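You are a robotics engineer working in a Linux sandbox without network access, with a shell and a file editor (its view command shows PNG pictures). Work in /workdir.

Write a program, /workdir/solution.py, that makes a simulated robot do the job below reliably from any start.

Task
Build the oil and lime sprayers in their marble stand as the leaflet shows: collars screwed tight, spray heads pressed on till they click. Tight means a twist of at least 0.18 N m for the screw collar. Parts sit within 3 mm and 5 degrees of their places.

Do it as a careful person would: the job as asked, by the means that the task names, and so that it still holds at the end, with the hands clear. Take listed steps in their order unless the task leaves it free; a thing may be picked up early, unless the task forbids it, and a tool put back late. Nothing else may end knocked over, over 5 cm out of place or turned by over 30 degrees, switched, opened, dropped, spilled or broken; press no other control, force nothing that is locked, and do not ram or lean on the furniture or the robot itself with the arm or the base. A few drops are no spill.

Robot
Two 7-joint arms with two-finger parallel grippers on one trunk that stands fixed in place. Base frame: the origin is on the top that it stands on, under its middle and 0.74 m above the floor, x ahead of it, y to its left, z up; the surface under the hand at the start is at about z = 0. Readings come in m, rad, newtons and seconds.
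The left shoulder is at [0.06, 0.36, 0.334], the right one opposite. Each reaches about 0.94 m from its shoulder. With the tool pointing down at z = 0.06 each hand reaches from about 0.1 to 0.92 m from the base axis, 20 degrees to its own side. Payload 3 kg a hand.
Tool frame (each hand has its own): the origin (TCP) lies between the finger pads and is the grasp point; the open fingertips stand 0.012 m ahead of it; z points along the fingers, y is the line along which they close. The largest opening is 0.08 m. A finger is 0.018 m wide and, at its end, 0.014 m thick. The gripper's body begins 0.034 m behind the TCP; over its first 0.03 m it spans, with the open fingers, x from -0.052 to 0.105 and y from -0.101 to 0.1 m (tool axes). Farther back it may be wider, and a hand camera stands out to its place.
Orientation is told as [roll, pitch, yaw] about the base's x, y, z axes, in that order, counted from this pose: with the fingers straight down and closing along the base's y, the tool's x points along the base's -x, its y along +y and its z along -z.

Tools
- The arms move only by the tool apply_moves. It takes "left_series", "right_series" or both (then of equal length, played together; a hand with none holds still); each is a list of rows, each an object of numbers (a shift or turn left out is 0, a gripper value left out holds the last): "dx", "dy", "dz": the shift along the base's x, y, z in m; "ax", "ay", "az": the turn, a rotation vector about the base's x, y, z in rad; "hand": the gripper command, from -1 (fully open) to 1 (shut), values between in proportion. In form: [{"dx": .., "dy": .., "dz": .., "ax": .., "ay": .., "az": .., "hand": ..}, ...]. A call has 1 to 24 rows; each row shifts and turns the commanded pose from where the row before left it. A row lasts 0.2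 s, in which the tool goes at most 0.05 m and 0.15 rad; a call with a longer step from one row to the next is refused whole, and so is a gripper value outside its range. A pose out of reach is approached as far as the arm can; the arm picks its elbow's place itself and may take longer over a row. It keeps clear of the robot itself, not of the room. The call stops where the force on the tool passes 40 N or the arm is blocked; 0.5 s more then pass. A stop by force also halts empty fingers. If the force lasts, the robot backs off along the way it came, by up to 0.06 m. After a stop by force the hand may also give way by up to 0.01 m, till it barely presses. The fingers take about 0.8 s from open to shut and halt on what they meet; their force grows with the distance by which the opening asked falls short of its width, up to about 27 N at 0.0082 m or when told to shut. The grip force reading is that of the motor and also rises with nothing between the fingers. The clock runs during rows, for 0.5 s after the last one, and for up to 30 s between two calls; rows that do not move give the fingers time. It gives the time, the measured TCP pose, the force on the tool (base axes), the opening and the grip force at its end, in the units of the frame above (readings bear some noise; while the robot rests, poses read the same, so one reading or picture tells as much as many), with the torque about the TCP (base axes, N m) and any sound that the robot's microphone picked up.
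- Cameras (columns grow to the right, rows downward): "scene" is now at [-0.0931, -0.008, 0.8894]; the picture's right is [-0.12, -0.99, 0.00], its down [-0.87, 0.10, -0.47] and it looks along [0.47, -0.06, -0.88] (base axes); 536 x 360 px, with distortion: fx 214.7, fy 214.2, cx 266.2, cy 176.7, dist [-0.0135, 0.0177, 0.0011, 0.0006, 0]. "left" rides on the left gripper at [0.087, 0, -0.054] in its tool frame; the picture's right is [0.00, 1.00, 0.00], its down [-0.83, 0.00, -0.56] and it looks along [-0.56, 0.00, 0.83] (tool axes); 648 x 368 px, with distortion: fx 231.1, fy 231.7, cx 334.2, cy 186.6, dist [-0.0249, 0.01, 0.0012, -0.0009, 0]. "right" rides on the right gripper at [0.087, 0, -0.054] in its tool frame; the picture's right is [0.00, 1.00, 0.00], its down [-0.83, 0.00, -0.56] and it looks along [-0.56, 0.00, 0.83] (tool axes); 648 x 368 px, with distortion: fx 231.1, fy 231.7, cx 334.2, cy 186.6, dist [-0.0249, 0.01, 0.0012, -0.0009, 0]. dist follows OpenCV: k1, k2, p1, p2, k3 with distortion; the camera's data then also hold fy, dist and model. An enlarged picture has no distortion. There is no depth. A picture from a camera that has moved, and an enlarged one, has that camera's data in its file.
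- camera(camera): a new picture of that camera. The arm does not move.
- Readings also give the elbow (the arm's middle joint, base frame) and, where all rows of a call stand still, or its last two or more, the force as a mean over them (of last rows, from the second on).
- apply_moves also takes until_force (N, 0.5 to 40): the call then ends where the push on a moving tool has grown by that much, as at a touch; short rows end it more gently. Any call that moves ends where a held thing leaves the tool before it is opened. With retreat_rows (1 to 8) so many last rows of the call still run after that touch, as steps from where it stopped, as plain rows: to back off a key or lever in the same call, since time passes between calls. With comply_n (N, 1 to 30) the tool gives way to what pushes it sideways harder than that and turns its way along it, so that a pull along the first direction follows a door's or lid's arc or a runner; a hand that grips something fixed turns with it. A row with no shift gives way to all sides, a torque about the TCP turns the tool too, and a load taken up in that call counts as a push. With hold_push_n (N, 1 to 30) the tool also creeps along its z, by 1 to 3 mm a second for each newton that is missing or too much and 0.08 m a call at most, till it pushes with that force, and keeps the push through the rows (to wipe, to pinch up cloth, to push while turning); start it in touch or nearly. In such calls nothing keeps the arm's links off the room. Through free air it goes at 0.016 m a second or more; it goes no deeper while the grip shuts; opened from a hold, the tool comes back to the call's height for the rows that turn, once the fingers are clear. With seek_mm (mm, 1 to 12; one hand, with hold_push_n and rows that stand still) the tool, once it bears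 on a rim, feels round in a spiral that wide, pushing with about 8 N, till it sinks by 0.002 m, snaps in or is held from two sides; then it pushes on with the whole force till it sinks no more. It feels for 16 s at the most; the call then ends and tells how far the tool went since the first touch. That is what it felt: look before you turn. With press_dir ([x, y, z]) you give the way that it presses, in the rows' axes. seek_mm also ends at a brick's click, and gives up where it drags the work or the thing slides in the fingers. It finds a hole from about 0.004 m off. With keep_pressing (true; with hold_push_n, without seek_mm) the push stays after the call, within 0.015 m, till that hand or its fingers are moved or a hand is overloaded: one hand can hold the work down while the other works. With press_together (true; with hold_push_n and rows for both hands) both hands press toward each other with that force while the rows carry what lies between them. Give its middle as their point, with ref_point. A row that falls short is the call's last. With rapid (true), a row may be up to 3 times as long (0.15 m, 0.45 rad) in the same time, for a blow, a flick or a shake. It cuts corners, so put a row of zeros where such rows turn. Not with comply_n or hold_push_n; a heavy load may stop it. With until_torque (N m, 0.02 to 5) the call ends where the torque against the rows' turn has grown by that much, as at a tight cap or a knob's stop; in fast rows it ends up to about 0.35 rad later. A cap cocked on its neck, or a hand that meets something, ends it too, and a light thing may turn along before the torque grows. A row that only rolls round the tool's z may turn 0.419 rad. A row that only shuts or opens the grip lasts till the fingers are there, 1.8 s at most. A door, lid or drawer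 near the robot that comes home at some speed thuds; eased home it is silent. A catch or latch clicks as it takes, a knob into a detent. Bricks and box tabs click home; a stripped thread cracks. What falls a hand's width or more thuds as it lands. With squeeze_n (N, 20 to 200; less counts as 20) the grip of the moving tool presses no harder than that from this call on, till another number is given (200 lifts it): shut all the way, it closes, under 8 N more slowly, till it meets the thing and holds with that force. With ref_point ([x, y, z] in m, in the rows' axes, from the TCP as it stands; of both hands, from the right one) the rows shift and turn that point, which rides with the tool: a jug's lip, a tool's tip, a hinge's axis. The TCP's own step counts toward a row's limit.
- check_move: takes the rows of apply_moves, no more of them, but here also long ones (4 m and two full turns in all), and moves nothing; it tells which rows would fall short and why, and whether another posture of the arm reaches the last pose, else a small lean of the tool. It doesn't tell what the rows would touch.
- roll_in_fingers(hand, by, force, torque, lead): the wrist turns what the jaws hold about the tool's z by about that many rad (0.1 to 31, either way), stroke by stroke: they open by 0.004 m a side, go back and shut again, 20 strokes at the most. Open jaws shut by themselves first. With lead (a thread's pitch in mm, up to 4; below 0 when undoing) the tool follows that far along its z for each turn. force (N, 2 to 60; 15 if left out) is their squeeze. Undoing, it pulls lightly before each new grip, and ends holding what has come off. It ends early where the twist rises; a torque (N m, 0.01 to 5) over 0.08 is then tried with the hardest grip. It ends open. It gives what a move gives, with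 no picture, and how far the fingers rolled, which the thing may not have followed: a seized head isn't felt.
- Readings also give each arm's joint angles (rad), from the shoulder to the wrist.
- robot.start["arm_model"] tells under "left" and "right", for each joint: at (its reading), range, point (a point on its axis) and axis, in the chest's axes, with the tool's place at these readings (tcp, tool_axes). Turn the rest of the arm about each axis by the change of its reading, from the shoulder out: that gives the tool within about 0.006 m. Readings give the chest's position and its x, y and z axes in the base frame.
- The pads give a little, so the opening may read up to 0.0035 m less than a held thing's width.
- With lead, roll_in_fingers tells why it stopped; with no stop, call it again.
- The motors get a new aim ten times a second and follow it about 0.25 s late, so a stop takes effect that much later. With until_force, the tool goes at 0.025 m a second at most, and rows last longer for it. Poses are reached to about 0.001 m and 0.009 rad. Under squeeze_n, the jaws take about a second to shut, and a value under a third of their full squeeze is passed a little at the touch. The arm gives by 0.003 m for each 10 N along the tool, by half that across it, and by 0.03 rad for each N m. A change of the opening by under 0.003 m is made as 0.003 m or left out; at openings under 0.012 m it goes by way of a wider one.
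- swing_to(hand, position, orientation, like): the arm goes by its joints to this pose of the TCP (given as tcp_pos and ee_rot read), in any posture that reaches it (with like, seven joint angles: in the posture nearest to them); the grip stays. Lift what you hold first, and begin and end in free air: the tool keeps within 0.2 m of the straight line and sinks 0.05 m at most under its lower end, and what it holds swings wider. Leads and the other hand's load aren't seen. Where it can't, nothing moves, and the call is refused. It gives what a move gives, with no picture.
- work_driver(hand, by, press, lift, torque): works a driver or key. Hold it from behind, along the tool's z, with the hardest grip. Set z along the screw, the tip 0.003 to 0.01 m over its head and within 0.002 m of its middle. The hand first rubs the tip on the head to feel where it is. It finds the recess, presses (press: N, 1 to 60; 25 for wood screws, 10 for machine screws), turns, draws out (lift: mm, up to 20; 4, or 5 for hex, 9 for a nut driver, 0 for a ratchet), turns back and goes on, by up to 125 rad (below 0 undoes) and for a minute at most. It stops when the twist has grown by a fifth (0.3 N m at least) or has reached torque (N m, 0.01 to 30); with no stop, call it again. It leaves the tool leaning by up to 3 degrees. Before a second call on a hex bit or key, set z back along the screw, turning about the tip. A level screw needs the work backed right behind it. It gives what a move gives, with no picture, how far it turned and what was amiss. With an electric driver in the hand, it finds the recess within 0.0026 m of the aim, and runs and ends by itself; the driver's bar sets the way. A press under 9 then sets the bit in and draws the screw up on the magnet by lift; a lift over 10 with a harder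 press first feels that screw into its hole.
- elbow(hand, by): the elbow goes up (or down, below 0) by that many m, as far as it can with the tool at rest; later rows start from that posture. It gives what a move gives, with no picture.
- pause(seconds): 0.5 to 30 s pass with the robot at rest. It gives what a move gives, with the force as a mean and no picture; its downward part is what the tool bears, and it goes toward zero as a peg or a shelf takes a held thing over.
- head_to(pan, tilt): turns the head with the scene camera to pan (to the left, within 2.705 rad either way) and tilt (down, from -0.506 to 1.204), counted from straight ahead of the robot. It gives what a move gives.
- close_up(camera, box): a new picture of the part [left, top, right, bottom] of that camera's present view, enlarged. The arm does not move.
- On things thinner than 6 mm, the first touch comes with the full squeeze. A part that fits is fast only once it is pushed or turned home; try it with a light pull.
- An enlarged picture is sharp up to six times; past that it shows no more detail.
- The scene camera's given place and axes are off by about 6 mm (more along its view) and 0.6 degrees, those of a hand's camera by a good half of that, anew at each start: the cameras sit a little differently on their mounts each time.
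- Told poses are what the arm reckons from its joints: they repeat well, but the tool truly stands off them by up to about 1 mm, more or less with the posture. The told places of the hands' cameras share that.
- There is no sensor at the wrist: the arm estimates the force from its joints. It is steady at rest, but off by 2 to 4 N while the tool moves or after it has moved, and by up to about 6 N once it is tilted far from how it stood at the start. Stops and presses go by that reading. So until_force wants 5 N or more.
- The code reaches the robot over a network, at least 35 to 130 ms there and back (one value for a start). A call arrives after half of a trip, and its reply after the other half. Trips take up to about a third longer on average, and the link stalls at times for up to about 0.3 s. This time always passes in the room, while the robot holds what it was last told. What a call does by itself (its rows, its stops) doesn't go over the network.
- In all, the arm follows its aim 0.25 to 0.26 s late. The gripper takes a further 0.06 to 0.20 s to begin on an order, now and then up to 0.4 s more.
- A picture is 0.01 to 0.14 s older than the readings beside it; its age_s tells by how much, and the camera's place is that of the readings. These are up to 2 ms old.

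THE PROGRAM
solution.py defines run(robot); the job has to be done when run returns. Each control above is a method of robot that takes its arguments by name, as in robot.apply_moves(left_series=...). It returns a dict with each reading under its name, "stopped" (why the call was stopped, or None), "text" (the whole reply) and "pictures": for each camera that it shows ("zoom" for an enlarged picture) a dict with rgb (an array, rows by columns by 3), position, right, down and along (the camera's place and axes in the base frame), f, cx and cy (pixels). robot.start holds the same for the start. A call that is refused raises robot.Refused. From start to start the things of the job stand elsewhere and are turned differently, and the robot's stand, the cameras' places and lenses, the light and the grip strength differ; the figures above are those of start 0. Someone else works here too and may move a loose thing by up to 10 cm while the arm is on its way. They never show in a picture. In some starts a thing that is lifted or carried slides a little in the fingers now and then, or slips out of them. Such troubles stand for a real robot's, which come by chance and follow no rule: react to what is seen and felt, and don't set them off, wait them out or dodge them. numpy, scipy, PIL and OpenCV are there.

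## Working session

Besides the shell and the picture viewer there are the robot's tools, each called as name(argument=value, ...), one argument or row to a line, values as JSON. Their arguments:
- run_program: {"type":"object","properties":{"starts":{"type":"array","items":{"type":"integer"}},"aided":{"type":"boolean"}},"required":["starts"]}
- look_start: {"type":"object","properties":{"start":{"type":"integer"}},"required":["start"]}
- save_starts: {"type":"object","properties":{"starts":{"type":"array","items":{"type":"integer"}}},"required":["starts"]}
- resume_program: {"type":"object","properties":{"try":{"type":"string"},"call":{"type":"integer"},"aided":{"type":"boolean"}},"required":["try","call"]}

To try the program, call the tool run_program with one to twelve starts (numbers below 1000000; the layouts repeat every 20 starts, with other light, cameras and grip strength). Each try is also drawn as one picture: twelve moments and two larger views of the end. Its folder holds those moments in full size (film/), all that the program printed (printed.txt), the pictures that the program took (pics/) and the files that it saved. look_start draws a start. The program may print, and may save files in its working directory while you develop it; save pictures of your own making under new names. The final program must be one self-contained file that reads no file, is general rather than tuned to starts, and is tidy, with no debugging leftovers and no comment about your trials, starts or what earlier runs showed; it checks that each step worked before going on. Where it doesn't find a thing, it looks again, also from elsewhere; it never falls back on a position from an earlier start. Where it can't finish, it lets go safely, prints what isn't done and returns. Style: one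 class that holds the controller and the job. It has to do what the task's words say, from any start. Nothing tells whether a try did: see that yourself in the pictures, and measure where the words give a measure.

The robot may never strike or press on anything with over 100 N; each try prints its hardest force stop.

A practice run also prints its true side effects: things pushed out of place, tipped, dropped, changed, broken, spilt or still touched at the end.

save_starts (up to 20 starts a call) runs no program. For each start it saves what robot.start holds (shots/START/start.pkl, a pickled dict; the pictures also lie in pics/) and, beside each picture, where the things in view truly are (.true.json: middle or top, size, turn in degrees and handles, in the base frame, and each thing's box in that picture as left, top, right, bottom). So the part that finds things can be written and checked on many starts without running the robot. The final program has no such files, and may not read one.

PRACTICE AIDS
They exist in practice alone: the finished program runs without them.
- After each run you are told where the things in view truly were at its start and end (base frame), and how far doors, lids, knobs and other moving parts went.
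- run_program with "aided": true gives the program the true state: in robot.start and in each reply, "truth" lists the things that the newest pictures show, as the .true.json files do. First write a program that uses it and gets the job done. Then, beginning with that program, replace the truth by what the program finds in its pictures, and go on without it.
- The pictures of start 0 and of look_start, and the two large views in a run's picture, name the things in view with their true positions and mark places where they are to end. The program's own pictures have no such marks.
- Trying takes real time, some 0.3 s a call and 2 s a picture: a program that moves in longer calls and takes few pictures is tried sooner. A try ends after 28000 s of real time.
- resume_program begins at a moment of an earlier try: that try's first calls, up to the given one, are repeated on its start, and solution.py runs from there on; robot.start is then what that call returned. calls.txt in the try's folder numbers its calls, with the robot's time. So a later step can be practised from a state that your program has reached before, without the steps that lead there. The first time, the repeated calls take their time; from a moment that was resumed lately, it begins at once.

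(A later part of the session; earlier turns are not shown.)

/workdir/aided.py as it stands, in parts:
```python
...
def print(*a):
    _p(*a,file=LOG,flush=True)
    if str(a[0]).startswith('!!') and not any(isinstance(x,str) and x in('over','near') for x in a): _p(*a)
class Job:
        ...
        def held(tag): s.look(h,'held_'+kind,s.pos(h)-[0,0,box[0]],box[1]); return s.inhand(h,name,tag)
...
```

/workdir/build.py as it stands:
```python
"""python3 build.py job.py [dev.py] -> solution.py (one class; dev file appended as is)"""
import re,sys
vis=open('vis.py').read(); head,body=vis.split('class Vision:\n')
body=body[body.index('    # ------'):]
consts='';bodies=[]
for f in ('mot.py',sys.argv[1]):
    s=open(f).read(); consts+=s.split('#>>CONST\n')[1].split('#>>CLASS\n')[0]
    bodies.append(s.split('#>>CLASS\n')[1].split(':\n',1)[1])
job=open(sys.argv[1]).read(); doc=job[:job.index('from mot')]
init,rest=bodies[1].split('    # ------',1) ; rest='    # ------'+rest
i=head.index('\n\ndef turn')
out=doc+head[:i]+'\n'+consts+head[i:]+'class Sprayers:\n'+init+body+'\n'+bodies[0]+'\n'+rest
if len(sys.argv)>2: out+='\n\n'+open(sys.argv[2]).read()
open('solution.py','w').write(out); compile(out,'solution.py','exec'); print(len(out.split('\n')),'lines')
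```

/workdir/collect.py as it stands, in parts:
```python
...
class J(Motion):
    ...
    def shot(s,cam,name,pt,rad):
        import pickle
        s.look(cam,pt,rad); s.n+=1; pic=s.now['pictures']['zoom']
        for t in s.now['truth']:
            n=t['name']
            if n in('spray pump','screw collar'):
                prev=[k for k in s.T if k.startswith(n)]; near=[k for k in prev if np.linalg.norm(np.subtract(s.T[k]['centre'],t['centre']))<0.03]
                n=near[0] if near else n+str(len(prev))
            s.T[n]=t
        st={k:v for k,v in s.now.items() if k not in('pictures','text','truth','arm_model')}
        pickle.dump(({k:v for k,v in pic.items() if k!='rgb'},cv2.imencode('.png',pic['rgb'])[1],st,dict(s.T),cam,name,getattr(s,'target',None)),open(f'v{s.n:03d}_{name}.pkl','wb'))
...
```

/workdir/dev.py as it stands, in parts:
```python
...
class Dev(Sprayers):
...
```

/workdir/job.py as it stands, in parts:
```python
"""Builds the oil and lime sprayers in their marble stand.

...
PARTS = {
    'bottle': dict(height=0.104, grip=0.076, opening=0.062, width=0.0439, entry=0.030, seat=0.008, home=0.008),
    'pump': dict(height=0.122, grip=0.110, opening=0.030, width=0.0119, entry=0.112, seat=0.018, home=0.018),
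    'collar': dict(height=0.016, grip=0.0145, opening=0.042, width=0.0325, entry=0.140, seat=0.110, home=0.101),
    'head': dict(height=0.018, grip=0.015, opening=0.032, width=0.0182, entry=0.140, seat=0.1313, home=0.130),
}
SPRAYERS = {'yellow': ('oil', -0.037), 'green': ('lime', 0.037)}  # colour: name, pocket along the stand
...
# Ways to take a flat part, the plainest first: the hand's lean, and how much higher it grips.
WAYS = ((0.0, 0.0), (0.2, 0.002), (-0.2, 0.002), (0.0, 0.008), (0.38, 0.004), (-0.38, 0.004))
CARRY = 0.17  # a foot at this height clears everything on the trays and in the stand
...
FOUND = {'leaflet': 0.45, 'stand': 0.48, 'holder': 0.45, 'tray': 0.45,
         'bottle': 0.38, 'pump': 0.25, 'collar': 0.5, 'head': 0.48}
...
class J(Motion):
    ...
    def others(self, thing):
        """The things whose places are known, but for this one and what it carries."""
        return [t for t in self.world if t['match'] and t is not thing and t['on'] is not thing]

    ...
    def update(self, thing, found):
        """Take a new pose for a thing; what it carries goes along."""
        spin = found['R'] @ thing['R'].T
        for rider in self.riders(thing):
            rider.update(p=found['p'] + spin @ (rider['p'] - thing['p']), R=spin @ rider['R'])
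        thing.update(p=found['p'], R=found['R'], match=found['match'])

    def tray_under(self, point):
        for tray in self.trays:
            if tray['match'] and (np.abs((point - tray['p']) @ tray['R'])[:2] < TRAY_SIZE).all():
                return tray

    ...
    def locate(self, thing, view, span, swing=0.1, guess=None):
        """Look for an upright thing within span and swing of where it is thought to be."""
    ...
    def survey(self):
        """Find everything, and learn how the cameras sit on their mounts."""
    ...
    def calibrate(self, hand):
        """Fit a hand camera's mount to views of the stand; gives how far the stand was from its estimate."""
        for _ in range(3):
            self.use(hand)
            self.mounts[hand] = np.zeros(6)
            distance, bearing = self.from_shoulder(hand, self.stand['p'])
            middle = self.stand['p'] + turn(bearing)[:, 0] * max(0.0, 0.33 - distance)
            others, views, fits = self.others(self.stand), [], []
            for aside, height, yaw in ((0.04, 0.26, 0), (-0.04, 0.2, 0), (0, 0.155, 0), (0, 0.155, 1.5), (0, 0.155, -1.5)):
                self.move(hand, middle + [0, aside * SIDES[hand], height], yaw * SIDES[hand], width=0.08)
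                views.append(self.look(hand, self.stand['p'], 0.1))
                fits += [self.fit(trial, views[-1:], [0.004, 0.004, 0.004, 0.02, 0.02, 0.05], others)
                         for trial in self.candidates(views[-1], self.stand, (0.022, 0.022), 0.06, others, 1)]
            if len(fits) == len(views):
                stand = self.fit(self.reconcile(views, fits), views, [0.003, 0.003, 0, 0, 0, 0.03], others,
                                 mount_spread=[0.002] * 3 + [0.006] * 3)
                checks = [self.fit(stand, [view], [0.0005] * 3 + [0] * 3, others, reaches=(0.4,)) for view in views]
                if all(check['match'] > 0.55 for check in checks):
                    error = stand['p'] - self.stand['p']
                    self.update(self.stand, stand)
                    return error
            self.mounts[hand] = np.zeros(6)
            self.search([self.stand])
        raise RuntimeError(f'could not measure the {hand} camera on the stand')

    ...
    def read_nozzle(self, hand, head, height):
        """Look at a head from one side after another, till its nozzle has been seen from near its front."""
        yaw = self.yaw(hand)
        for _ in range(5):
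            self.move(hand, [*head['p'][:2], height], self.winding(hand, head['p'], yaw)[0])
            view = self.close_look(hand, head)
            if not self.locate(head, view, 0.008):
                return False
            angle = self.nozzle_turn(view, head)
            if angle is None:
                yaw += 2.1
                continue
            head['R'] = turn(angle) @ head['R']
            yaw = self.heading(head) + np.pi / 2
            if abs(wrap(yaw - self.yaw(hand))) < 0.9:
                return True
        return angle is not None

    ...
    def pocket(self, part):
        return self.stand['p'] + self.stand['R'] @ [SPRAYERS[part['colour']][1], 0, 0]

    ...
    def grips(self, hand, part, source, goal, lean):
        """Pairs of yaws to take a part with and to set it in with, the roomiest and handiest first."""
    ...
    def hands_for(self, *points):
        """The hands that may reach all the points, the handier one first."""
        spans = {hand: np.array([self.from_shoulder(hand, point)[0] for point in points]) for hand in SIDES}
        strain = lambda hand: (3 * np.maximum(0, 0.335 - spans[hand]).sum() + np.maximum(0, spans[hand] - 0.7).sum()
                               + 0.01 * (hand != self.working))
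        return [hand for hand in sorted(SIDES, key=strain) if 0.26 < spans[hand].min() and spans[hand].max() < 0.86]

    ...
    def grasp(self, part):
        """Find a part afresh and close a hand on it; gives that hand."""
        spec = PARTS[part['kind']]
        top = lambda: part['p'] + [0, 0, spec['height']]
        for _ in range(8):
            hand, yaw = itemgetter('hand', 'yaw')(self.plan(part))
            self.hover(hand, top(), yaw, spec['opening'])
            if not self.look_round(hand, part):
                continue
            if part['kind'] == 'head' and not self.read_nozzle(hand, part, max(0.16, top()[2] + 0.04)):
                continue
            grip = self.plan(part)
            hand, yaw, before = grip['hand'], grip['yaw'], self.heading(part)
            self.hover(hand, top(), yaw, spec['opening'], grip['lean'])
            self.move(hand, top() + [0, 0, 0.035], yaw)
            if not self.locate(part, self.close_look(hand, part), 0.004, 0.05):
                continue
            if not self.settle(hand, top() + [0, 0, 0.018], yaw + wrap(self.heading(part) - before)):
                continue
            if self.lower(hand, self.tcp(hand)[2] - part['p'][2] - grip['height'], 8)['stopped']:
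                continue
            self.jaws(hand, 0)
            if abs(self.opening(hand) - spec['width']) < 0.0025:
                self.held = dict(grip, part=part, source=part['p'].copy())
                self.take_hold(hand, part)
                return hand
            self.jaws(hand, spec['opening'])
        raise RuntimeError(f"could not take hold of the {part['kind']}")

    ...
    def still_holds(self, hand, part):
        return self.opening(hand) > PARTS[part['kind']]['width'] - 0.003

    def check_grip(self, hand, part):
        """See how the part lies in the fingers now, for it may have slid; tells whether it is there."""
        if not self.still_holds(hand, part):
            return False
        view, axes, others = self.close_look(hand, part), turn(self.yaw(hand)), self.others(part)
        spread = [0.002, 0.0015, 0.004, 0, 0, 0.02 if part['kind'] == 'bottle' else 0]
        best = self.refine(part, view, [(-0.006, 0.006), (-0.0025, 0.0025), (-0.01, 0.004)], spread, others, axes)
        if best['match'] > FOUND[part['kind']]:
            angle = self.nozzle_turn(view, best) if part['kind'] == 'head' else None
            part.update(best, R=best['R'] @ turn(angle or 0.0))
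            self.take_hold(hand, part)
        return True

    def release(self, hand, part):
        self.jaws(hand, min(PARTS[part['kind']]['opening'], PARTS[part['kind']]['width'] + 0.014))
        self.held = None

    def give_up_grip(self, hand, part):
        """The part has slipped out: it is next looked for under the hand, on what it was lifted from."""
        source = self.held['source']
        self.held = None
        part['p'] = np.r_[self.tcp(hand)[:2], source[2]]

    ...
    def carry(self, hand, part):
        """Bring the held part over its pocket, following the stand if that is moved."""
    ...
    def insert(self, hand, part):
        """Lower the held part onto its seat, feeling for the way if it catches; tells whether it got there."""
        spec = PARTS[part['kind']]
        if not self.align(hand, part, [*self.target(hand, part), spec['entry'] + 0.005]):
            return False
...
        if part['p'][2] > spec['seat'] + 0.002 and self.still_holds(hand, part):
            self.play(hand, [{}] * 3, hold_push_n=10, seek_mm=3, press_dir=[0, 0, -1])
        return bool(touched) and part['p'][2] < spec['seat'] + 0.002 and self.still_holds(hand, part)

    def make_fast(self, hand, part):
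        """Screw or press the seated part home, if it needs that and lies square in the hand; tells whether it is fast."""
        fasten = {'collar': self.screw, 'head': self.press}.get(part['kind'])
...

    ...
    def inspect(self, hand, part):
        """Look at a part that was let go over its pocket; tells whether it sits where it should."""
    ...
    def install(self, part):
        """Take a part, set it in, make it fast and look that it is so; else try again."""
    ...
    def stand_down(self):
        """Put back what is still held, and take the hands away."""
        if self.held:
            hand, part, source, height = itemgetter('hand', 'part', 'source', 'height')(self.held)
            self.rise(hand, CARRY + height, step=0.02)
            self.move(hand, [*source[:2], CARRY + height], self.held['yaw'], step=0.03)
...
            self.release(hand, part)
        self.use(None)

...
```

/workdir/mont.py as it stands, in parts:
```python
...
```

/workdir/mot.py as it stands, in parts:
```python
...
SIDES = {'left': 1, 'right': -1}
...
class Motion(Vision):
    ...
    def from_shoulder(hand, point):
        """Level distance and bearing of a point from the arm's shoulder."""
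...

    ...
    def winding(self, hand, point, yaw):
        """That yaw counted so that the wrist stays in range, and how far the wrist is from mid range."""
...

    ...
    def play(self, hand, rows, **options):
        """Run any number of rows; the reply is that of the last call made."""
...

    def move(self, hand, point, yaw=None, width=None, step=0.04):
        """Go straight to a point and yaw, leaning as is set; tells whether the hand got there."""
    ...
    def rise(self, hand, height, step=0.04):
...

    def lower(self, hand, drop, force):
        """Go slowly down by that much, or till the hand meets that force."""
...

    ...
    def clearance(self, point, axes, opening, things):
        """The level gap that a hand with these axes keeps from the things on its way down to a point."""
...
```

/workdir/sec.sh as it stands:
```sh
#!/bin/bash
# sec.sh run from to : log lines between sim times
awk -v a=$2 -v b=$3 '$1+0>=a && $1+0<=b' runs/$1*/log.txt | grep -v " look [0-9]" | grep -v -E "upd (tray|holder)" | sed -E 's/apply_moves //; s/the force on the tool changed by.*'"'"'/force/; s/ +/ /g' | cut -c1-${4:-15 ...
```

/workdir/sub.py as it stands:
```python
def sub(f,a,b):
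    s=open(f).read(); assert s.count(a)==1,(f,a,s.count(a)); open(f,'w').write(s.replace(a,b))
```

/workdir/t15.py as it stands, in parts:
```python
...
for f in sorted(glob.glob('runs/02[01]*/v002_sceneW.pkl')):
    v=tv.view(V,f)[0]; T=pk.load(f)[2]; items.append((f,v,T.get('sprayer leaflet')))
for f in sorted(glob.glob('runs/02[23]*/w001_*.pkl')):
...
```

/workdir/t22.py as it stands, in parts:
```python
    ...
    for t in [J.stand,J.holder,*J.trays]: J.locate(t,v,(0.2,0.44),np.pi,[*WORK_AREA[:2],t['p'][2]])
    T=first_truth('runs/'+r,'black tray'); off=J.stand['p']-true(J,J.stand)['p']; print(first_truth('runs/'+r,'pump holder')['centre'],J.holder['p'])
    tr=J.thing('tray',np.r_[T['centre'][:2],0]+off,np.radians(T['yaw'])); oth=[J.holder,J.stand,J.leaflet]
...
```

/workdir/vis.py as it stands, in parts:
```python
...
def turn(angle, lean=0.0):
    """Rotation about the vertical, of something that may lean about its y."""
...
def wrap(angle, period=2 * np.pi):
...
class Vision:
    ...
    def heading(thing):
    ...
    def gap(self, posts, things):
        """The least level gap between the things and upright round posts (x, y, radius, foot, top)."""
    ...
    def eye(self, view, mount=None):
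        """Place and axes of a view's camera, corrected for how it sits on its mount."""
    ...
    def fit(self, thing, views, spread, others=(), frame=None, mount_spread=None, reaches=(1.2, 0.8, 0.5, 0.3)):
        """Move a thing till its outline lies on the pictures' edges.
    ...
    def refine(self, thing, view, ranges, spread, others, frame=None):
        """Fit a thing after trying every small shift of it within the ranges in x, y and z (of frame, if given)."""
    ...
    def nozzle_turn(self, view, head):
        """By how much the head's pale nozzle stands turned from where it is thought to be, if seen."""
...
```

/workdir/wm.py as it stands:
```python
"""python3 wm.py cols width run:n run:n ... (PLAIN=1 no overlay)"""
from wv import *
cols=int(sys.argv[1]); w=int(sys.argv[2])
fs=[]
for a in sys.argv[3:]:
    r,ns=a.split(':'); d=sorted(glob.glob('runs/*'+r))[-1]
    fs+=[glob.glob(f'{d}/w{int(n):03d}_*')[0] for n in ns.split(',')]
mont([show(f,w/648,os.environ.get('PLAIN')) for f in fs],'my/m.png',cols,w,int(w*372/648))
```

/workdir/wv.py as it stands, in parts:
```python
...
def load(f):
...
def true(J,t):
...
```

```bash
cd /workdir && ./sec.sh 030_start64 60 165 170; echo; ./sec.sh 030_start66 150 200 170 | grep -v "upd head\|upd collar"
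```

```text
 69.5 upd stand/- at [279.7 -24.4 0. ] 99deg m0.82 ERR [-0.3 -0.4 0. ] 0.1
 69.5 calibrate [-0.8 0.1 0. ] mount [-0.4 1.6 -1.5] [ 0.5 -0.2 -0.2]
 69.5 survey None 
 75.9 park right 0.92 0.23
 75.9 plan left -0.26 lean 0.00 h 0.0145
 102.9 upd collar/y at [ 253.5 -206.8 4. ] 0deg m0.79 ERR [ 0.5 -0.8 0. ] 
 102.9 upd collar/g at [ 276. -283.8 4. ] 0deg m0.74 ERR [ 0. -0.8 0. ] 
 102.9 look_round True 
 102.9 draw_tray True 
 102.9 make_room True 
 102.9 plan left -0.17 lean 0.00 h 0.0145
 102.9 plan left -0.17 lean 0.00 h 0.0145
 102.9 ==== bottle yellow
 111.3 park left 0.42 0.01
 111.3 plan right 1.57 lean 0.00 h 0.0760
 116.6 upd bottle/y at [314.7 219.6 4. ] 0deg m0.57 ERR [-0.3 -0.4 0. ] 0.2
 116.6 NOT LOCATED bottle/g at [315.2 129.9 4. ] -0deg m0.55 ERR [ 0.2 -0.1 0. ] -0.2 (0.11, 3.141592653589793)
 116.6 upd head/y at [226.3 134.3 4. ] 0deg m0.83 ERR [-0.7 -0.7 0. ] 90.0
 116.6 upd head/g at [226.5 214.4 4. ] 0deg m0.80 ERR [-0.5 -0.6 0. ] 90.0
 116.6 look_round True 
 116.6 plan right 1.57 lean 0.00 h 0.0760
 119.8 upd bottle/y at [314.5 219.8 4. ] 0deg m0.70 ERR [-0.5 -0.2 0. ] 0.1
 130.3 grasp held [ 0.7 -0.1 -76.4] w 43.6
 133.3 check_grip True bottle/y at [315. 220.3 169.6] -0deg m0.74 ERR [0. 0.3 0.6] -0.2 held [ 1. -0.2 -76.4] w 43.6
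 136.9 upd stand/- at [279.7 -24.6 0. ] 99deg m0.82 ERR [-0.3 -0.6 0. ] 0.2
 136.9 check_grip True bottle/y at [286.4 -52. 161.2] 9deg m0.43 ERR [ 0.4 7. -7.8] -0.4 TILT 1 held [ 7.5 -1.8 -84.5] w 43.6
 136.9 carry True 
 144.2 msg ['stopped in row 8 (right hand): force] F [-0.1 2. -3.2]
 161.6 msg ['the right tool went since the first touch: [0.0009, -0.0032, -0.0005]'] F [-0.1 1.5 -2.8]
 161.6 !! insert False foot [287.9 -62.7 21. ]
 164.4 check_grip True bottle/y at [286.7 -63.8 162.6] 9deg m0.51 ERR [ 0.7 7.2 -4.4] 0.9 TILT 4 held [ 6.4 -1.2 -82.2] w 43.6

 150.5 upd stand/- at [345.5 110.5 0. ] -14deg m0.83 ERR [0.5 0.5 0. ] -0.4
 150.5 check_grip True bottle/g at [381.6 102.2 168.9] -15deg m0.59 ERR [-0.4 1.2 -1.1] -0.9 held [ 1. -0.9 -76.9] w 43.8
 150.5 carry True 
 155.0 msg ['stopped in row 4 (right hand): force] F [ 0.3 0.7 -1.5]
 173.8 msg ['the right tool went since the first touch: [-0.0015, 0.0003, 0.0001]'] F [-1.6 3.2 7.9]
 173.8 !! insert False foot [379.4 103.1 12.6]
 176.6 check_grip True bottle/g at [380.5 99. 162.2] -15deg m0.59 ERR [-0.5 0. 0.2] -0.4 held [ -0.1 -0.5 -81.1] w 43.6
 177.8 upd stand/- at [345. 109.9 0. ] -14deg m0.82 ERR [ 1. -0.1 0. ] -0.3
 177.8 check_grip True bottle/g at [382. 101.8 164.8] -15deg m0.58 ERR [-0. 0.8 0.8] -0.8 held [ -0.4 -0.4 -81. ] w 43.6
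 177.8 carry True 
 185.1 msg ['stopped in row 13 (right hand): force] F [-0.4 -0.3 -2.3]
 185.1 insert True foot [380.8 102. 8.6]
 185.1 make_fast True 
 189.1 upd stand/- at [344.7 110. 0. ] -14deg m0.78 ERR [0.7 0. 0. ] -0.2
 189.1 upd bottle/g at [380.7 101.9 9. ] -14deg m0.75 ERR [0.7 0.9 1. ] -0.3
 189.1 inspect True bottle/g at [380.7 101.9 8. ] -14deg m0.75 ERR [0.7 0.9 0. ] -0.3
 189.1 ==== pump yellow
 189.1 plan right 0.00 lean 0.00 h 0.1100
 197.1 look_round True 
 197.1 plan right -0.00 lean 0.00 h 0.1100
 200.0 upd pump/y at [ 372.1 -115.6 13. ] -0deg m0.67 ERR [1.1 0.4 0. ] 
```

```bash
cd /workdir && ./sec.sh 030_start70 255 310 170; ./sec.sh 030_start66 520 640 170 | grep -E "head|stand" | tail -32
```

```text
 261.4 park left 2.52 0.00
 261.4 plan left -0.52 lean 0.00 h 0.0145
 266.6 NOT LOCATED collar/y at [ 277.2 -223.6 4. ] 0deg m0.74 ERR [-27.8 12.4 -0. ] (0.015,)
 266.6 upd collar/y at [ 305. -237.7 4. ] 0deg m0.72 ERR [ 0. -1.7 0. ] 
 266.6 upd collar/y at [ 305. -237.7 4. ] 0deg m0.72 ERR [ 0. -1.7 0. ] 
 266.6 upd collar/g at [ 281. -145. 4.] 0deg m0.67 ERR [ 0. -1. -0.] 
 266.6 !! look_round False 
 290.7 upd collar/y at [ 344.1 -221.7 4. ] 0deg m0.68 ERR [ 1.1 -1.7 0. ] 
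 290.7 upd collar/y at [ 344.1 -221.7 4. ] 0deg m0.68 ERR [ 1.1 -1.7 0. ] 
 290.7 upd collar/g at [ 320.1 -129. 4. ] 0deg m0.68 ERR [ 0.1 -2. 0. ] 
 290.7 upd collar/g at [ 320.1 -129. 4. ] 0deg m0.68 ERR [ 0.1 -2. 0. ] 
 290.7 look_round True 
 290.7 draw_tray True 
 290.7 make_room True 
 290.7 !! make_room False 
 308.0 park left 1.46 0.00
 527.0 upd stand/- at [344.7 114.1 0. ] -19deg m0.85 ERR [-0.3 1.1 0. ] -0.2
 527.0 ==== head yellow
 542.7 upd head/y at [277.5 235.6 4. ] 0deg m0.58 ERR [0.5 0.6 0. ] 90.0
 542.7 upd stand/- at [345.4 113.1 0. ] -19deg m0.79 ERR [0.4 0.1 0. ] -0.1
 542.7 upd head/g at [277.4 315.4 4. ] 0deg m0.57 ERR [0.4 0.4 0. ] 90.0
 544.1 upd head/y at [277.3 236. 4. ] 0deg m0.72 ERR [0.3 1. 0. ] 90.0
 547.1 upd head/y at [277.7 235.8 4. ] -87deg m0.86 ERR [0.7 0.8 0. ] 3.0
 547.1 read_nozzle True head/y at [277.7 235.8 4. ] -90deg m0.86 ERR [0.7 0.8 0. ] 0.0
 552.7 upd head/y at [278.2 235.4 4. ] -90deg m0.80 ERR [1.2 0.4 0. ] 0.0
 563.2 check_grip True head/y at [278.2 235.9 169.8] -90deg m0.80 ERR [ 0.2 -0.1 0.8] -0.5 held [ -0.3 0.3 -15. ] w 17.9
 566.7 upd stand/- at [345. 113.6 0. ] -19deg m0.73 ERR [-0. 0.6 0. ] 0.1
 566.7 check_grip True head/y at [309.8 126.2 170.3] -19deg m0.87 ERR [0.8 1.2 0.3] 0.3 held [ 0.6 0.4 -15.2] w 17.9
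 585.8 upd stand/- at [345. 113.7 0. ] -19deg m0.73 ERR [-0. 0.7 0. ] 0.1
 585.8 upd head/y at [310.3 126.4 130.1] -19deg m0.85 ERR [0.3 1.4 0.1] 1.3
 587.2 upd head/y at [310.4 126.4 130. ] -19deg m0.85 ERR [0.4 1.4 0. ] 1.3
 587.2 read_nozzle True head/y at [310.4 126.4 130. ] -20deg m0.85 ERR [0.4 1.4 0. ] 0.3
 587.2 inspect True head/y at [310.4 126.4 130. ] -20deg m0.85 ERR [0.4 1.4 0. ] 0.3
 587.2 ==== head green
 590.9 upd head/g at [277.4 315.7 4. ] 0deg m0.56 ERR [0.4 0.7 0. ] 90.0
 592.4 upd head/g at [277.2 316.2 4. ] 0deg m0.87 ERR [0.2 1.2 0. ] 90.0
 592.4 read_nozzle True head/g at [277.2 316.2 4. ] -90deg m0.87 ERR [0.2 1.2 0. ] 0.5
 597.0 upd head/g at [277.7 316.5 4. ] -90deg m0.89 ERR [0.7 1.5 0. ] 0.5
 604.8 check_grip True head/g at [277.1 316.5 170. ] -93deg m0.90 ERR [1.1 1.5 1. ] -3.5 held [ -0.6 0.2 -14.7] w 17.9
 608.2 upd stand/- at [345.4 113.2 0. ] -19deg m0.63 ERR [0.4 0.2 0. ] 0.1
 608.2 check_grip True head/g at [380.6 101. 169.4] -23deg m0.88 ERR [-0.4 1. -0.6] -3.7 held [ -0.9 -0.4 -15.4] w 17.9
 628.7 upd stand/- at [345.3 113.3 0. ] -19deg m0.60 ERR [0.3 0.3 0. ] -0.0
 628.7 upd head/g at [380.5 101.8 129.6] -19deg m0.86 ERR [-0.5 0.8 -0.4] -3.8
 630.2 upd head/g at [380.4 101.7 130. ] -19deg m0.87 ERR [-0.6 0.7 0. ] -3.8
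 630.2 read_nozzle True head/g at [380.4 101.7 130. ] -16deg m0.87 ERR [-0.6 0.7 0. ] -1.3
 630.2 inspect True head/g at [380.4 101.7 130. ] -16deg m0.87 ERR [-0.6 0.7 0. ] -1.3
```

```bash
cd /workdir && grep "look 0" runs/030_start64/log.txt | sed -n 14,26p | tr -s ' ' | tr '\n' ';'; echo;  grep "look 0" runs/030_start66/log.txt | tail -14 | tr -s ' ' | tr '\n' ';'; echo; grep "look 0" runs/030_start70/log.txt | tail -4| tr -s ' ' | tr '\n' ';'
```

```text
 102.9 look 014_look_round_left; 116.6 look 015_look_round_bottle; 119.8 look 016_graspC_bottle; 133.3 look 017_check_gripC_bottle; 136.9 look 018_carry_bottle; 136.9 look 019_check_gripC_bottle; 164.4 look 020_check_gripC_bottle; 165.7 look 021_carry_bottle; 165.7 look 022_check_gripC_bottle; 192.8 look 023_check_gripC_bottle; 194.2 look 024_carry_bottle; 194.2 look 025_check_gripC_bottle;
 571.1 look 067_target_head; 585.8 look 068_inspect_head; 585.8 look 069_inspectC_head; 587.2 look 070_read_nozzleC_head; 590.9 look 071_look_round_head; 592.4 look 072_read_nozzleC_head; 597.0 look 073_graspC_head; 604.8 look 074_check_gripC_head; 608.2 look 075_carry_head; 608.2 look 076_check_gripC_head; 611.5 look 077_target_head; 628.7 look 078_inspect_head; 628.7 look 079_inspectC_head; 630.2 look 080_read_nozzleC_head;
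 248.6 look 042_graspC_collar; 266.6 look 043_look_round_collar; 276.4 look 044_draw_tray_collar; 290.7 look 045_look_round_collar;
```

```bash
cd /workdir && python3 wm.py 3 520 030_start64:17,19,20 030_start66:74,76,80 030_start70:43,45
```

```text
(no output)
```

View /workdir/my/m.png

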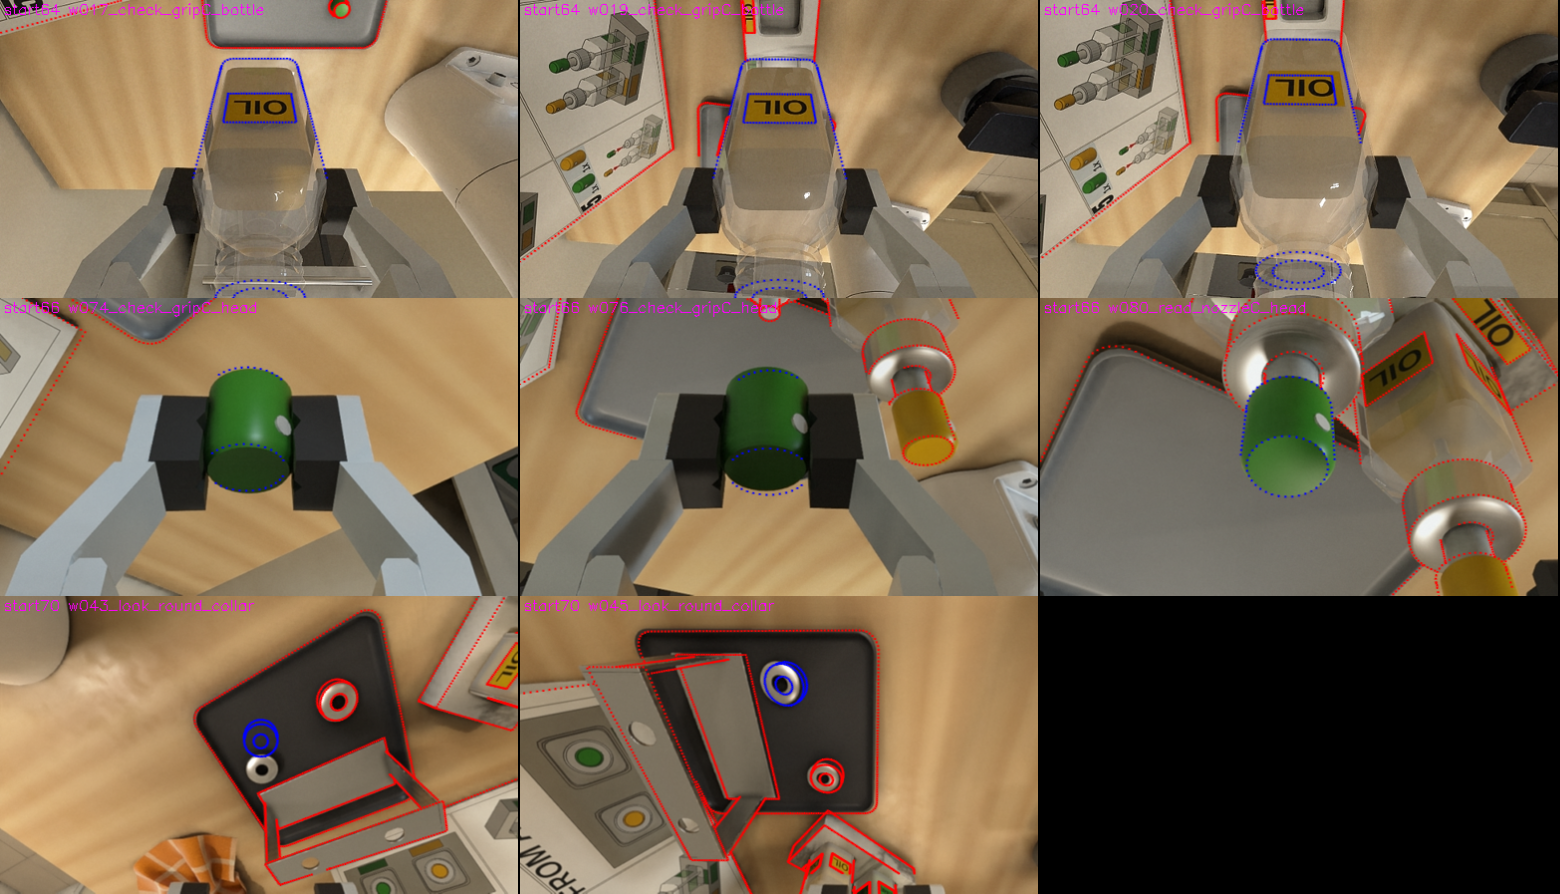

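```bash
cd /workdir && cat > t27.py <<'EOF'
from wv import *
J,v,t=load(glob.glob('runs/030_start70/w043*')[0])
J.locate(t,v,0.11,np.pi); print(t['p'], J.holder['p'], np.degrees(J.heading(J.holder)))
spec=PARTS['collar']
for lean,higher in WAYS:
    h=spec['grip']+higher; src=t['p']+[0,0,h]; goal=J.pocket(t)+[0,0,spec['home']+h]
    rooms=[J.clearance(src,turn(a,lean),spec['opening'],J.others(t)) for a in np.radians(np.arange(0,360,5))]
    print(lean,higher,'best room %.1f at %d'%(max(rooms)*1e3,np.argmax(rooms)*5),[ '%.0f'%(1e3*J.clearance(goal,turn(J.heading(J.stand)+k*np.pi/2,lean),spec['opening'],J.others(t))) for k in range(4)],J.hands_for(src,goal),[len(J.grips(hd,t,src,goal,lean)) for hd in SIDES])
    for o in J.others(t):
        c=J.clearance(src,turn(0,lean),spec['opening'],[o])
        if c<0.004: print('    ',o['kind'],'%.1f'%(c*1e3))
EOF
python3 t27.py
cat > t28.py <<'EOF'
"""nozzle error vs off-front angle"""
from wv import *
from multiprocessing import Pool
def one(f):
    J,v,t=load(f); u=true(J,t)
    if u is None: return
    if 'check_grip' in f:
        b=J.refine(t,v,[(-0.006, 0.006), (-0.0025, 0.0025), (-0.01, 0.004)],[0.002,0.0015,0.004,0,0,0],J.others(t),turn(J.now[J.working+'_ee_rot'][2]))
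    else:
        if not J.locate(t,v,0.008): return
        b=t
    b=dict(b,R=u['R']); a=J.nozzle_turn(v,b)
    if a is None: return
    tow=(J.eye(v)[0]-b['p'])[:2]; off=wrap(J.heading(u)-np.pi/2-np.arctan2(tow[1],tow[0]))
    return 'check' in f, b['p'][2]>0.1, np.degrees(off),np.degrees(a)
if __name__=='__main__':
    R=np.array([r for r in Pool(2).map(one,[f for f in glob.glob('runs/0[23][0279]_*/w*_head.pkl') if 'nozzle' in f or 'check_grip' in f]) if r])
    for name,m in (('hand',R[:,0]>0),('tray',(R[:,0]==0)&(R[:,1]==0)),('stand',(R[:,0]==0)&(R[:,1]>0))):
        for lo,hi in ((-90,-40),(-40,-15),(-15,15),(15,40),(40,90)):
            e=R[m&(R[:,2]>lo)&(R[:,2]<=hi),3]
            if len(e): print(name,lo,hi,len(e),'mean %.1f sd %.1f max %.1f'%(e.mean(),e.std(),abs(e).max()))
EOF
python3 t28.py
```

```text
[ 0.3 -0.2  0. ] [ 0.4 -0.2  0. ] -92.61417649110504
0.0 0.0 best room -5.0 at 25 ['8', '8', '8', '8'] ['left', 'right'] [0, 0]
     holder -8.4
     tray -6.7
0.2 0.002 best room -12.2 at 150 ['8', '8', '8', '8'] ['left', 'right'] [0, 0]
     holder -25.6
     tray -6.8
-0.2 0.002 best room -1.3 at 35 ['8', '8', '8', '8'] ['left', 'right'] [0, 0]
     holder 0.6
     tray -6.7
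0.0 0.008 best room -5.0 at 25 ['8', '8', '8', '8'] ['left', 'right'] [0, 0]
     holder -8.4
0.38 0.004 best room -12.9 at 145 ['3', '8', '8', '8'] ['left', 'right'] [0, 0]
     holder -85.7
     tray -6.9
-0.38 0.004 best room -1.5 at 30 ['8', '8', '4', '8'] ['left', 'right'] [0, 0]
     tray -6.6
hand -90 -40 53 mean -1.3 sd 1.5 max 5.0
hand -40 -15 12 mean -1.4 sd 1.0 max 3.0
hand -15 15 16 mean 0.4 sd 0.7 max 1.5
hand 15 40 7 mean 0.6 sd 0.3 max 1.0
hand 40 90 4 mean 0.9 sd 1.6 max 2.0
tray -90 -40 24 mean 4.6 sd 19.4 max 97.4
tray -40 -15 7 mean 0.1 sd 0.2 max 0.5
tray -15 15 13 mean -0.2 sd 0.4 max 1.0
tray 15 40 9 mean -0.6 sd 0.3 max 1.0
tray 40 90 1 mean -1.0 sd 0.0 max 1.0
stand -90 -40 26 mean -0.7 sd 1.1 max 2.5
stand -40 -15 7 mean -0.3 sd 0.6 max 1.0
stand -15 15 22 mean -0.1 sd 0.5 max 1.0
stand 15 40 4 mean 0.6 sd 0.2 max 1.0
stand 40 90 2 mean 1.2 sd 0.3 max 1.5
```

```bash
cd /workdir && cat > t29.py <<'EOF'
"""coverage of WAYS for moved collars (geometry + rough reach)"""
from wv import *
import json,collections
from multiprocessing import Pool
WAYS2=[(0,0),(0.2,0.002),(-0.2,0.002),(0,0.008),(0.38,0.004),(-0.38,0.004),(0.2,0.0095),(-0.2,0.0095),(0.38,0.011),(-0.38,0.011),(0.55,0.005),(-0.55,0.005),(0.55,0.012),(-0.55,0.012)]
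def world(n):
    J=job.J(types.SimpleNamespace(start={}))
    T={}
    for f in glob.glob(f'shots/{n}/pics/*.true.json'):
        d=json.load(open(f)); d=d if isinstance(d,list) else d.get('things',d.get('truth'))
        for u in d: T[(u['name'],round(u['centre'][0],2),round(u['centre'][1],2))]=u
    def put(t,u,z): t.update(p=np.r_[u['centre'][:2],z],R=turn(np.radians(u['yaw'])),match=1.0)
    cols=[]
    for (nm,*_),u in T.items():
        if nm=='marble stand': put(J.stand,u,0)
        if nm=='pump holder': put(J.holder,u,0.004)
        if nm=='black tray': put(J.trays[0],u,0)
        if nm=='sprayer leaflet': put(J.leaflet,u,0)
        if nm=='screw collar': cols.append(u)
    if len(cols)<2 or not J.holder['match'] or not J.trays[0]['match']: return None
    for c,u in zip(SPRAYERS,cols):
        put(J.parts['collar',c],u,0.004)
        for k,z in (('bottle',0.008),('pump',0.018)): J.parts[k,c].update(p=J.pocket(J.parts[k,c])+[0,0,z],R=J.stand['R'],match=1.0)
    return J
def one(n):
    J=world(n)
    if J is None: return []
    rng=np.random.default_rng(n); out=[]
    for c in SPRAYERS:
        t=J.parts['collar',c]; p0=t['p'].copy(); k=0
        for _ in range(400):
            r,a=rng.uniform(0.02,0.08),rng.uniform(0,7); p=p0+[r*np.cos(a),r*np.sin(a),0]
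            if J.tray_under(p) is None or J.gap(np.array([[*p[:2],0.017,0.004,0.02]]),J.others(t))<0.006: continue
            k+=1
            if k>12: break
            t['p']=p; way=None; oth=J.others(t)
            for i,(lean,hi) in enumerate(WAYS2):
                src=p+[0,0,0.0145+hi]
                for yaw in np.radians(np.arange(0,360,7.5)):
                    ax=turn(yaw,lean); wr=src+ax[:,2]*0.2
                    if any(0.31<J.from_shoulder(h,wr)[0]<0.78 and J.winding(h,src,yaw)[1]<2.7 for h in SIDES) and J.clearance(src,ax,0.042,oth)>0.001: way=i; break
                if way is not None: break
            out.append((n,way,*(((p-J.trays[0]['p'])@J.trays[0]['R'])[:2]*1e3).round()))
        t['p']=p0
    return out
if __name__=='__main__':
    R=sum(Pool(2).map(one,range(20)),[])
    print(len(R),sorted(collections.Counter(str(WAYS2[r[1]]) if r[1] is not None else 'none' for r in R).items(),key=lambda x:-x[1]))
    print([(r[0],int(r[2]),int(r[3])) for r in R if r[1] is None])
EOF
ls shots | head -30 | tr '\n' ' '; time python3 t29.py
```

```text
0 1 10 11 12 13 14 15 16 17 18 19 2 3 4 5 6 7 8 9 456 [('(0, 0)', 172), ('(-0.2, 0.002)', 134), ('(-0.38, 0.004)', 40), ('(-0.38, 0.011)', 40), ('(0, 0.008)', 33), ('(-0.2, 0.0095)', 14), ('(0.2, 0.002)', 10), ('none', 10), ('(0.55, 0.012)', 1), ('(0.38, 0.004)', 1), ('(0.2, 0.0095)', 1)]
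[(19, -2, -37), (19, -12, -38), (19, -1, -66), (19, 20, -10), (19, 23, -18), (19, 25, -30), (19, 6, -24), (19, 29, -22), (19, 6, -17), (19, 2, -22)]
real	0m20.726s
user	0m36.608s
sys	0m0.096s
```

```bash
cd /workdir && python3 - <<'EOF'
from sub import sub
sub('job.py',"WAYS = ((0.0, 0.0), (0.2, 0.002), (-0.2, 0.002), (0.0, 0.008), (0.38, 0.004), (-0.38, 0.004))",
"WAYS = ((0.0, 0.0), (-0.2, 0.002), (0.2, 0.002), (0.0, 0.008), (-0.38, 0.004), (0.38, 0.004),\n        (-0.2, 0.0095), (0.2, 0.0095), (-0.38, 0.011), (0.38, 0.011))")
sub('job.py',"if abs(wrap(yaw - self.yaw(hand))) < 0.9:","if abs(wrap(yaw - self.yaw(hand))) < 0.6:")
sub('job.py','''        best = self.refine(part, view, [(-0.006, 0.006), (-0.0025, 0.0025), (-0.01, 0.004)], spread, others, axes)
        if best['match'] > FOUND[part['kind']]:
            angle = self.nozzle_turn(view, best) if part['kind'] == 'head' else None
            part.update(best, R=best['R'] @ turn(angle or 0.0))
''','''        fits = [self.fit(part, [view], spread, others, axes, reaches=(0.5, 0.3)),
                *(self.refine(part, view, [(-x, x), (-0.0025, 0.0025), (-0.01, 0.004)], spread, others, axes)
                  for x in (0.001, 0.006))]
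        best = max(fits, key=itemgetter('match'))
        if best['match'] > FOUND[part['kind']]:
            angle = self.nozzle_turn(view, best) if part['kind'] == 'head' else None
            part.update(best, R=best['R'] @ turn(angle if angle and abs(angle) > 0.12 else 0.0))
''')
sub('job.py',"self.held = dict(grip, part=part, source=part['p'].copy())","self.held = dict(grip, part=part, source=part['p'].copy(), on=part['on'])")
sub('job.py','''    def give_up_grip(self''','''    def put_back(self, hand, part):
        """Set the held part down where it was taken from."""
        source, height, yaw, support = itemgetter('source', 'height', 'yaw', 'on')(self.held)
        self.rise(hand, CARRY + height, step=0.02)
        self.move(hand, [*source[:2], CARRY + height], yaw, step=0.03)
        self.lower(hand, part['p'][2] - source[2] + 0.003, 7)
        self.release(hand, part)
        part.update(p=source, on=support)

    def give_up_grip(self''')
sub('job.py','''        touched = self.lower(hand, part['p'][2] - spec['seat'] + 0.006, 7)['stopped']
        if part['p'][2] > spec['seat'] + 0.002 and self.still_holds(hand, part):
            self.play(hand, [{}] * 3, hold_push_n=10, seek_mm=3, press_dir=[0, 0, -1])
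        return bool(touched) and part['p'][2] < spec['seat'] + 0.002 and self.still_holds(hand, part)
''','''        touched = self.lower(hand, part['p'][2] - spec['seat'] + 0.006, 7)['stopped']
        is_down = lambda: part['p'][2] < spec['seat'] + 0.002
        for rows, feel in ((8, {}), (3, dict(seek_mm=3))):
            if not is_down() and self.check_grip(hand, part) and not is_down():
                self.play(hand, [{}] * rows, hold_push_n=9, press_dir=[0, 0, -1], **feel)
        return bool(touched) and is_down() and self.still_holds(hand, part)
''')
sub('job.py','''            for _ in range(3):
                if not seated and self.still_holds(hand, part) and self.carry(hand, part):
                    seated = self.insert(hand, part)
            if not self.still_holds(hand, part):
                self.give_up_grip(hand, part)
                continue
            if not seated:
                break
            fast = self.make_fast(hand, part)
            self.release(hand, part)
            if self.inspect(hand, part) and fast:
                return
''','''            for _ in range(3 if part['kind'] == 'pump' else 1):
                if not seated and self.still_holds(hand, part) and self.carry(hand, part):
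                    seated = self.insert(hand, part)
            if not self.still_holds(hand, part):
                self.give_up_grip(hand, part)
            elif not seated:
                self.put_back(hand, part)
            else:
                fast = self.make_fast(hand, part)
                self.release(hand, part)
                if self.inspect(hand, part) and fast:
                    return
''')
sub('job.py','''            hand, part, source, height = itemgetter('hand', 'part', 'source', 'height')(self.held)
            self.rise(hand, CARRY + height, step=0.02)
            self.move(hand, [*source[:2], CARRY + height], self.held['yaw'], step=0.03)
            self.lower(hand, part['p'][2] - source[2] + 0.003, 7)
            self.release(hand, part)
''','''            self.put_back(self.held['hand'], self.held['part'])
''')
EOF
cat > t30.py <<'EOF'
"""offline check_grip on all saved in-hand views"""
from wv import *
from multiprocessing import Pool
def one(f):
    J,v,t=load(f); u=true(J,t)
    if u is None: return
    h=J.working; J.held=dict(part=t); J.close_look=lambda *a:v; ax=turn(J.yaw(h)); pe=(t['p']-u['p'])@ax*1e3; t['match']=0.01
    J.check_grip(h,t); return t['kind'],f[5:34],t['match'],(t['p']-u['p'])@ax*1e3,pe,u['tilt']
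if __name__=='__main__':
    R=[r for r in Pool(2).map(one,sorted(glob.glob('runs/%s_*/w*_check_gripC_*.pkl'%sys.argv[1]))) if r]
    for k in PARTS:
        a=np.array([np.r_[r[2],r[3]] for r in R if r[0]==k and not r[5]]); print(k,len(a),'match',np.percentile(a[:,0],[0,5,50]).round(2).tolist(),'mean',a[:,1:].mean(0),'sd',a[:,1:].std(0),'max',abs(a[:,1:]).max(0))
    for r in R:
        if abs(r[3]).max()>2.3: print(r[1],'m%.2f'%r[2],r[3],'prior',r[4],'tilt',r[5])
EOF
time python3 t30.py '0[23][079]'; grep -h -B3 "left the tool" runs/0[23]*/log.txt | grep -E "grasp|left the" | cut -c1-120
```

```text
bottle 72 match [0.53, 0.57, 0.67] mean [0.2 0.1 0. ] sd [0.6 0.6 0.6] max [1.8 1.3 1.4]
pump 74 match [0.47, 0.5, 0.58] mean [-0.2 -0.1  0.9] sd [1.  0.7 0.5] max [2.8 1.8 2.4]
collar 78 match [0.69, 0.72, 0.8] mean [-0.5  0.1  0.6] sd [0.7 0.8 0.5] max [2.  1.7 2.3]
head 60 match [0.76, 0.81, 0.9] mean [0.6 0.  0.2] sd [0.7 0.5 0.4] max [2.5 1.4 1.1]
027_start53/w029_check_gripC_ m0.57 [ 4.1  0.2 -1.5] prior [0.9 0.2 0.3] tilt 1
027_start56/w020_check_gripC_ m0.51 [ 8.3 -0.2 -7.6] prior [ 7.5 -0.8 -7.3] tilt 1
027_start56/w022_check_gripC_ m0.52 [ 7.6  0.4 -6.7] prior [ 9.6  0.1 -8.9] tilt 1
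027_start56/w023_check_gripC_ m0.51 [ 7.9 -0.1 -7.7] prior [  7.4  -0.3 -11.1] tilt 2
027_start56/w025_check_gripC_ m0.53 [ 8.4  1.1 -7.4] prior [ 8.2  1.  -7.5] tilt 2
029_start47/w043_check_gripC_ m0.82 [-2.4 -0.9  0.5] prior [-2.5 -0.4 -0.2] tilt 1
029_start55/w036_check_gripC_ m0.67 [-0.6 -0.7  2.4] prior [ 1.  -1.3 -0.4] tilt 0
029_start57/w038_check_gripC_ m0.54 [ 2.3 -1.6  0.1] prior [ 2.   0.7 -0.2] tilt 0
030_start64/w020_check_gripC_ m0.51 [ 7.1 -1.7 -4.4] prior [ 8.1 -2.3 -6.7] tilt 4
030_start64/w022_check_gripC_ m0.48 [ 7.1 -0.7 -3.8] prior [ 7.9 -0.6 -4.7] tilt 3
030_start64/w023_check_gripC_ m0.45 [ 5.3 -1.7 -5.8] prior [ 7.9 -1.4 -3.3] tilt 8
030_start64/w025_check_gripC_ m0.47 [ 5.8 -2.  -4.9] prior [ 5.8 -1.6 -4.9] tilt 7
030_start67/w036_check_gripC_ m0.56 [-2.8 -0.3  1.4] prior [-1.9 -0.2  0.1] tilt 0
030_start67/w038_check_gripC_ m0.56 [-2.4  0.7  1.2] prior [-2.3 -0.4  1.1] tilt 1
030_start67/w066_check_gripC_ m0.85 [ 2.5 -0.1 -0.3] prior [ 2.1  0.4 -0.1] tilt 0
  70.3   look 014_graspC_bottle
  78.9 grasp ('right', np.float64(2.7755575615628914e-17))  held [  0.1   0.5 -76.2] w 43.8
  80.5  msg apply_moves ['stopped in row 5 (right hand): the held thing left the tool; the commanded pose is now the mea
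  77.5   look 014_graspC_bottle
  86.1 grasp   held [ -0.6  -0.4 -75.5] w 43.7
  87.7  msg apply_moves ['stopped in row 6 (right hand): the held thing left the tool; the commanded '] F [ 0.6 -0.9 -0.
  81.2   look 014_graspC_bottle
  88.0 grasp   held [  0.1   0.1 -75.2] w 43.8
  89.8  msg apply_moves ['stopped in row 6 (right hand): the held thing left the tool; the commanded '] F [-0.6 -0.1 -0.
  74.1   look 014_graspC_bottle
  81.2 grasp   held [ -0.3  -0.3 -76.3] w 43.8
  82.6  msg apply_moves ['stopped in row 5 (left hand): the held thing left the tool; the commanded p'] F [ 0.6  0.5 -1.
real	0m49.329s
user	1m29.786s
sys	0m6.574s
```

```bash
cd /workdir && cat dev.py > dev_w.py && cat >> dev_w.py <<'EOF'
ALL = WAYS
def run(robot):
    d = Dev(robot); k = int(abs(robot.start['pictures']['scene']['position'][1]) * 1e6) % 4
    forced = [(-0.2, 0.002), (-0.38, 0.004), (-0.38, 0.011), (-0.2, 0.0095)][k]; print('forced', forced)
    plan = d.plan
    def planned(part):
        global WAYS
        WAYS = ((forced,) + ALL) if part['p'][2] < 0.02 else ALL
        return plan(part)
    d.plan = planned
    try:
        d.survey()
        for kind in PARTS: d.install(d.parts[kind, 'yellow'])
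        d.stand_down()
    except Exception as e:
        traceback.print_exc(file=d.logf); d.logf.flush(); print('EXC', repr(e)[:200])
EOF
python3 build.py job.py dev_w.py
```

```text
1227 lines
```

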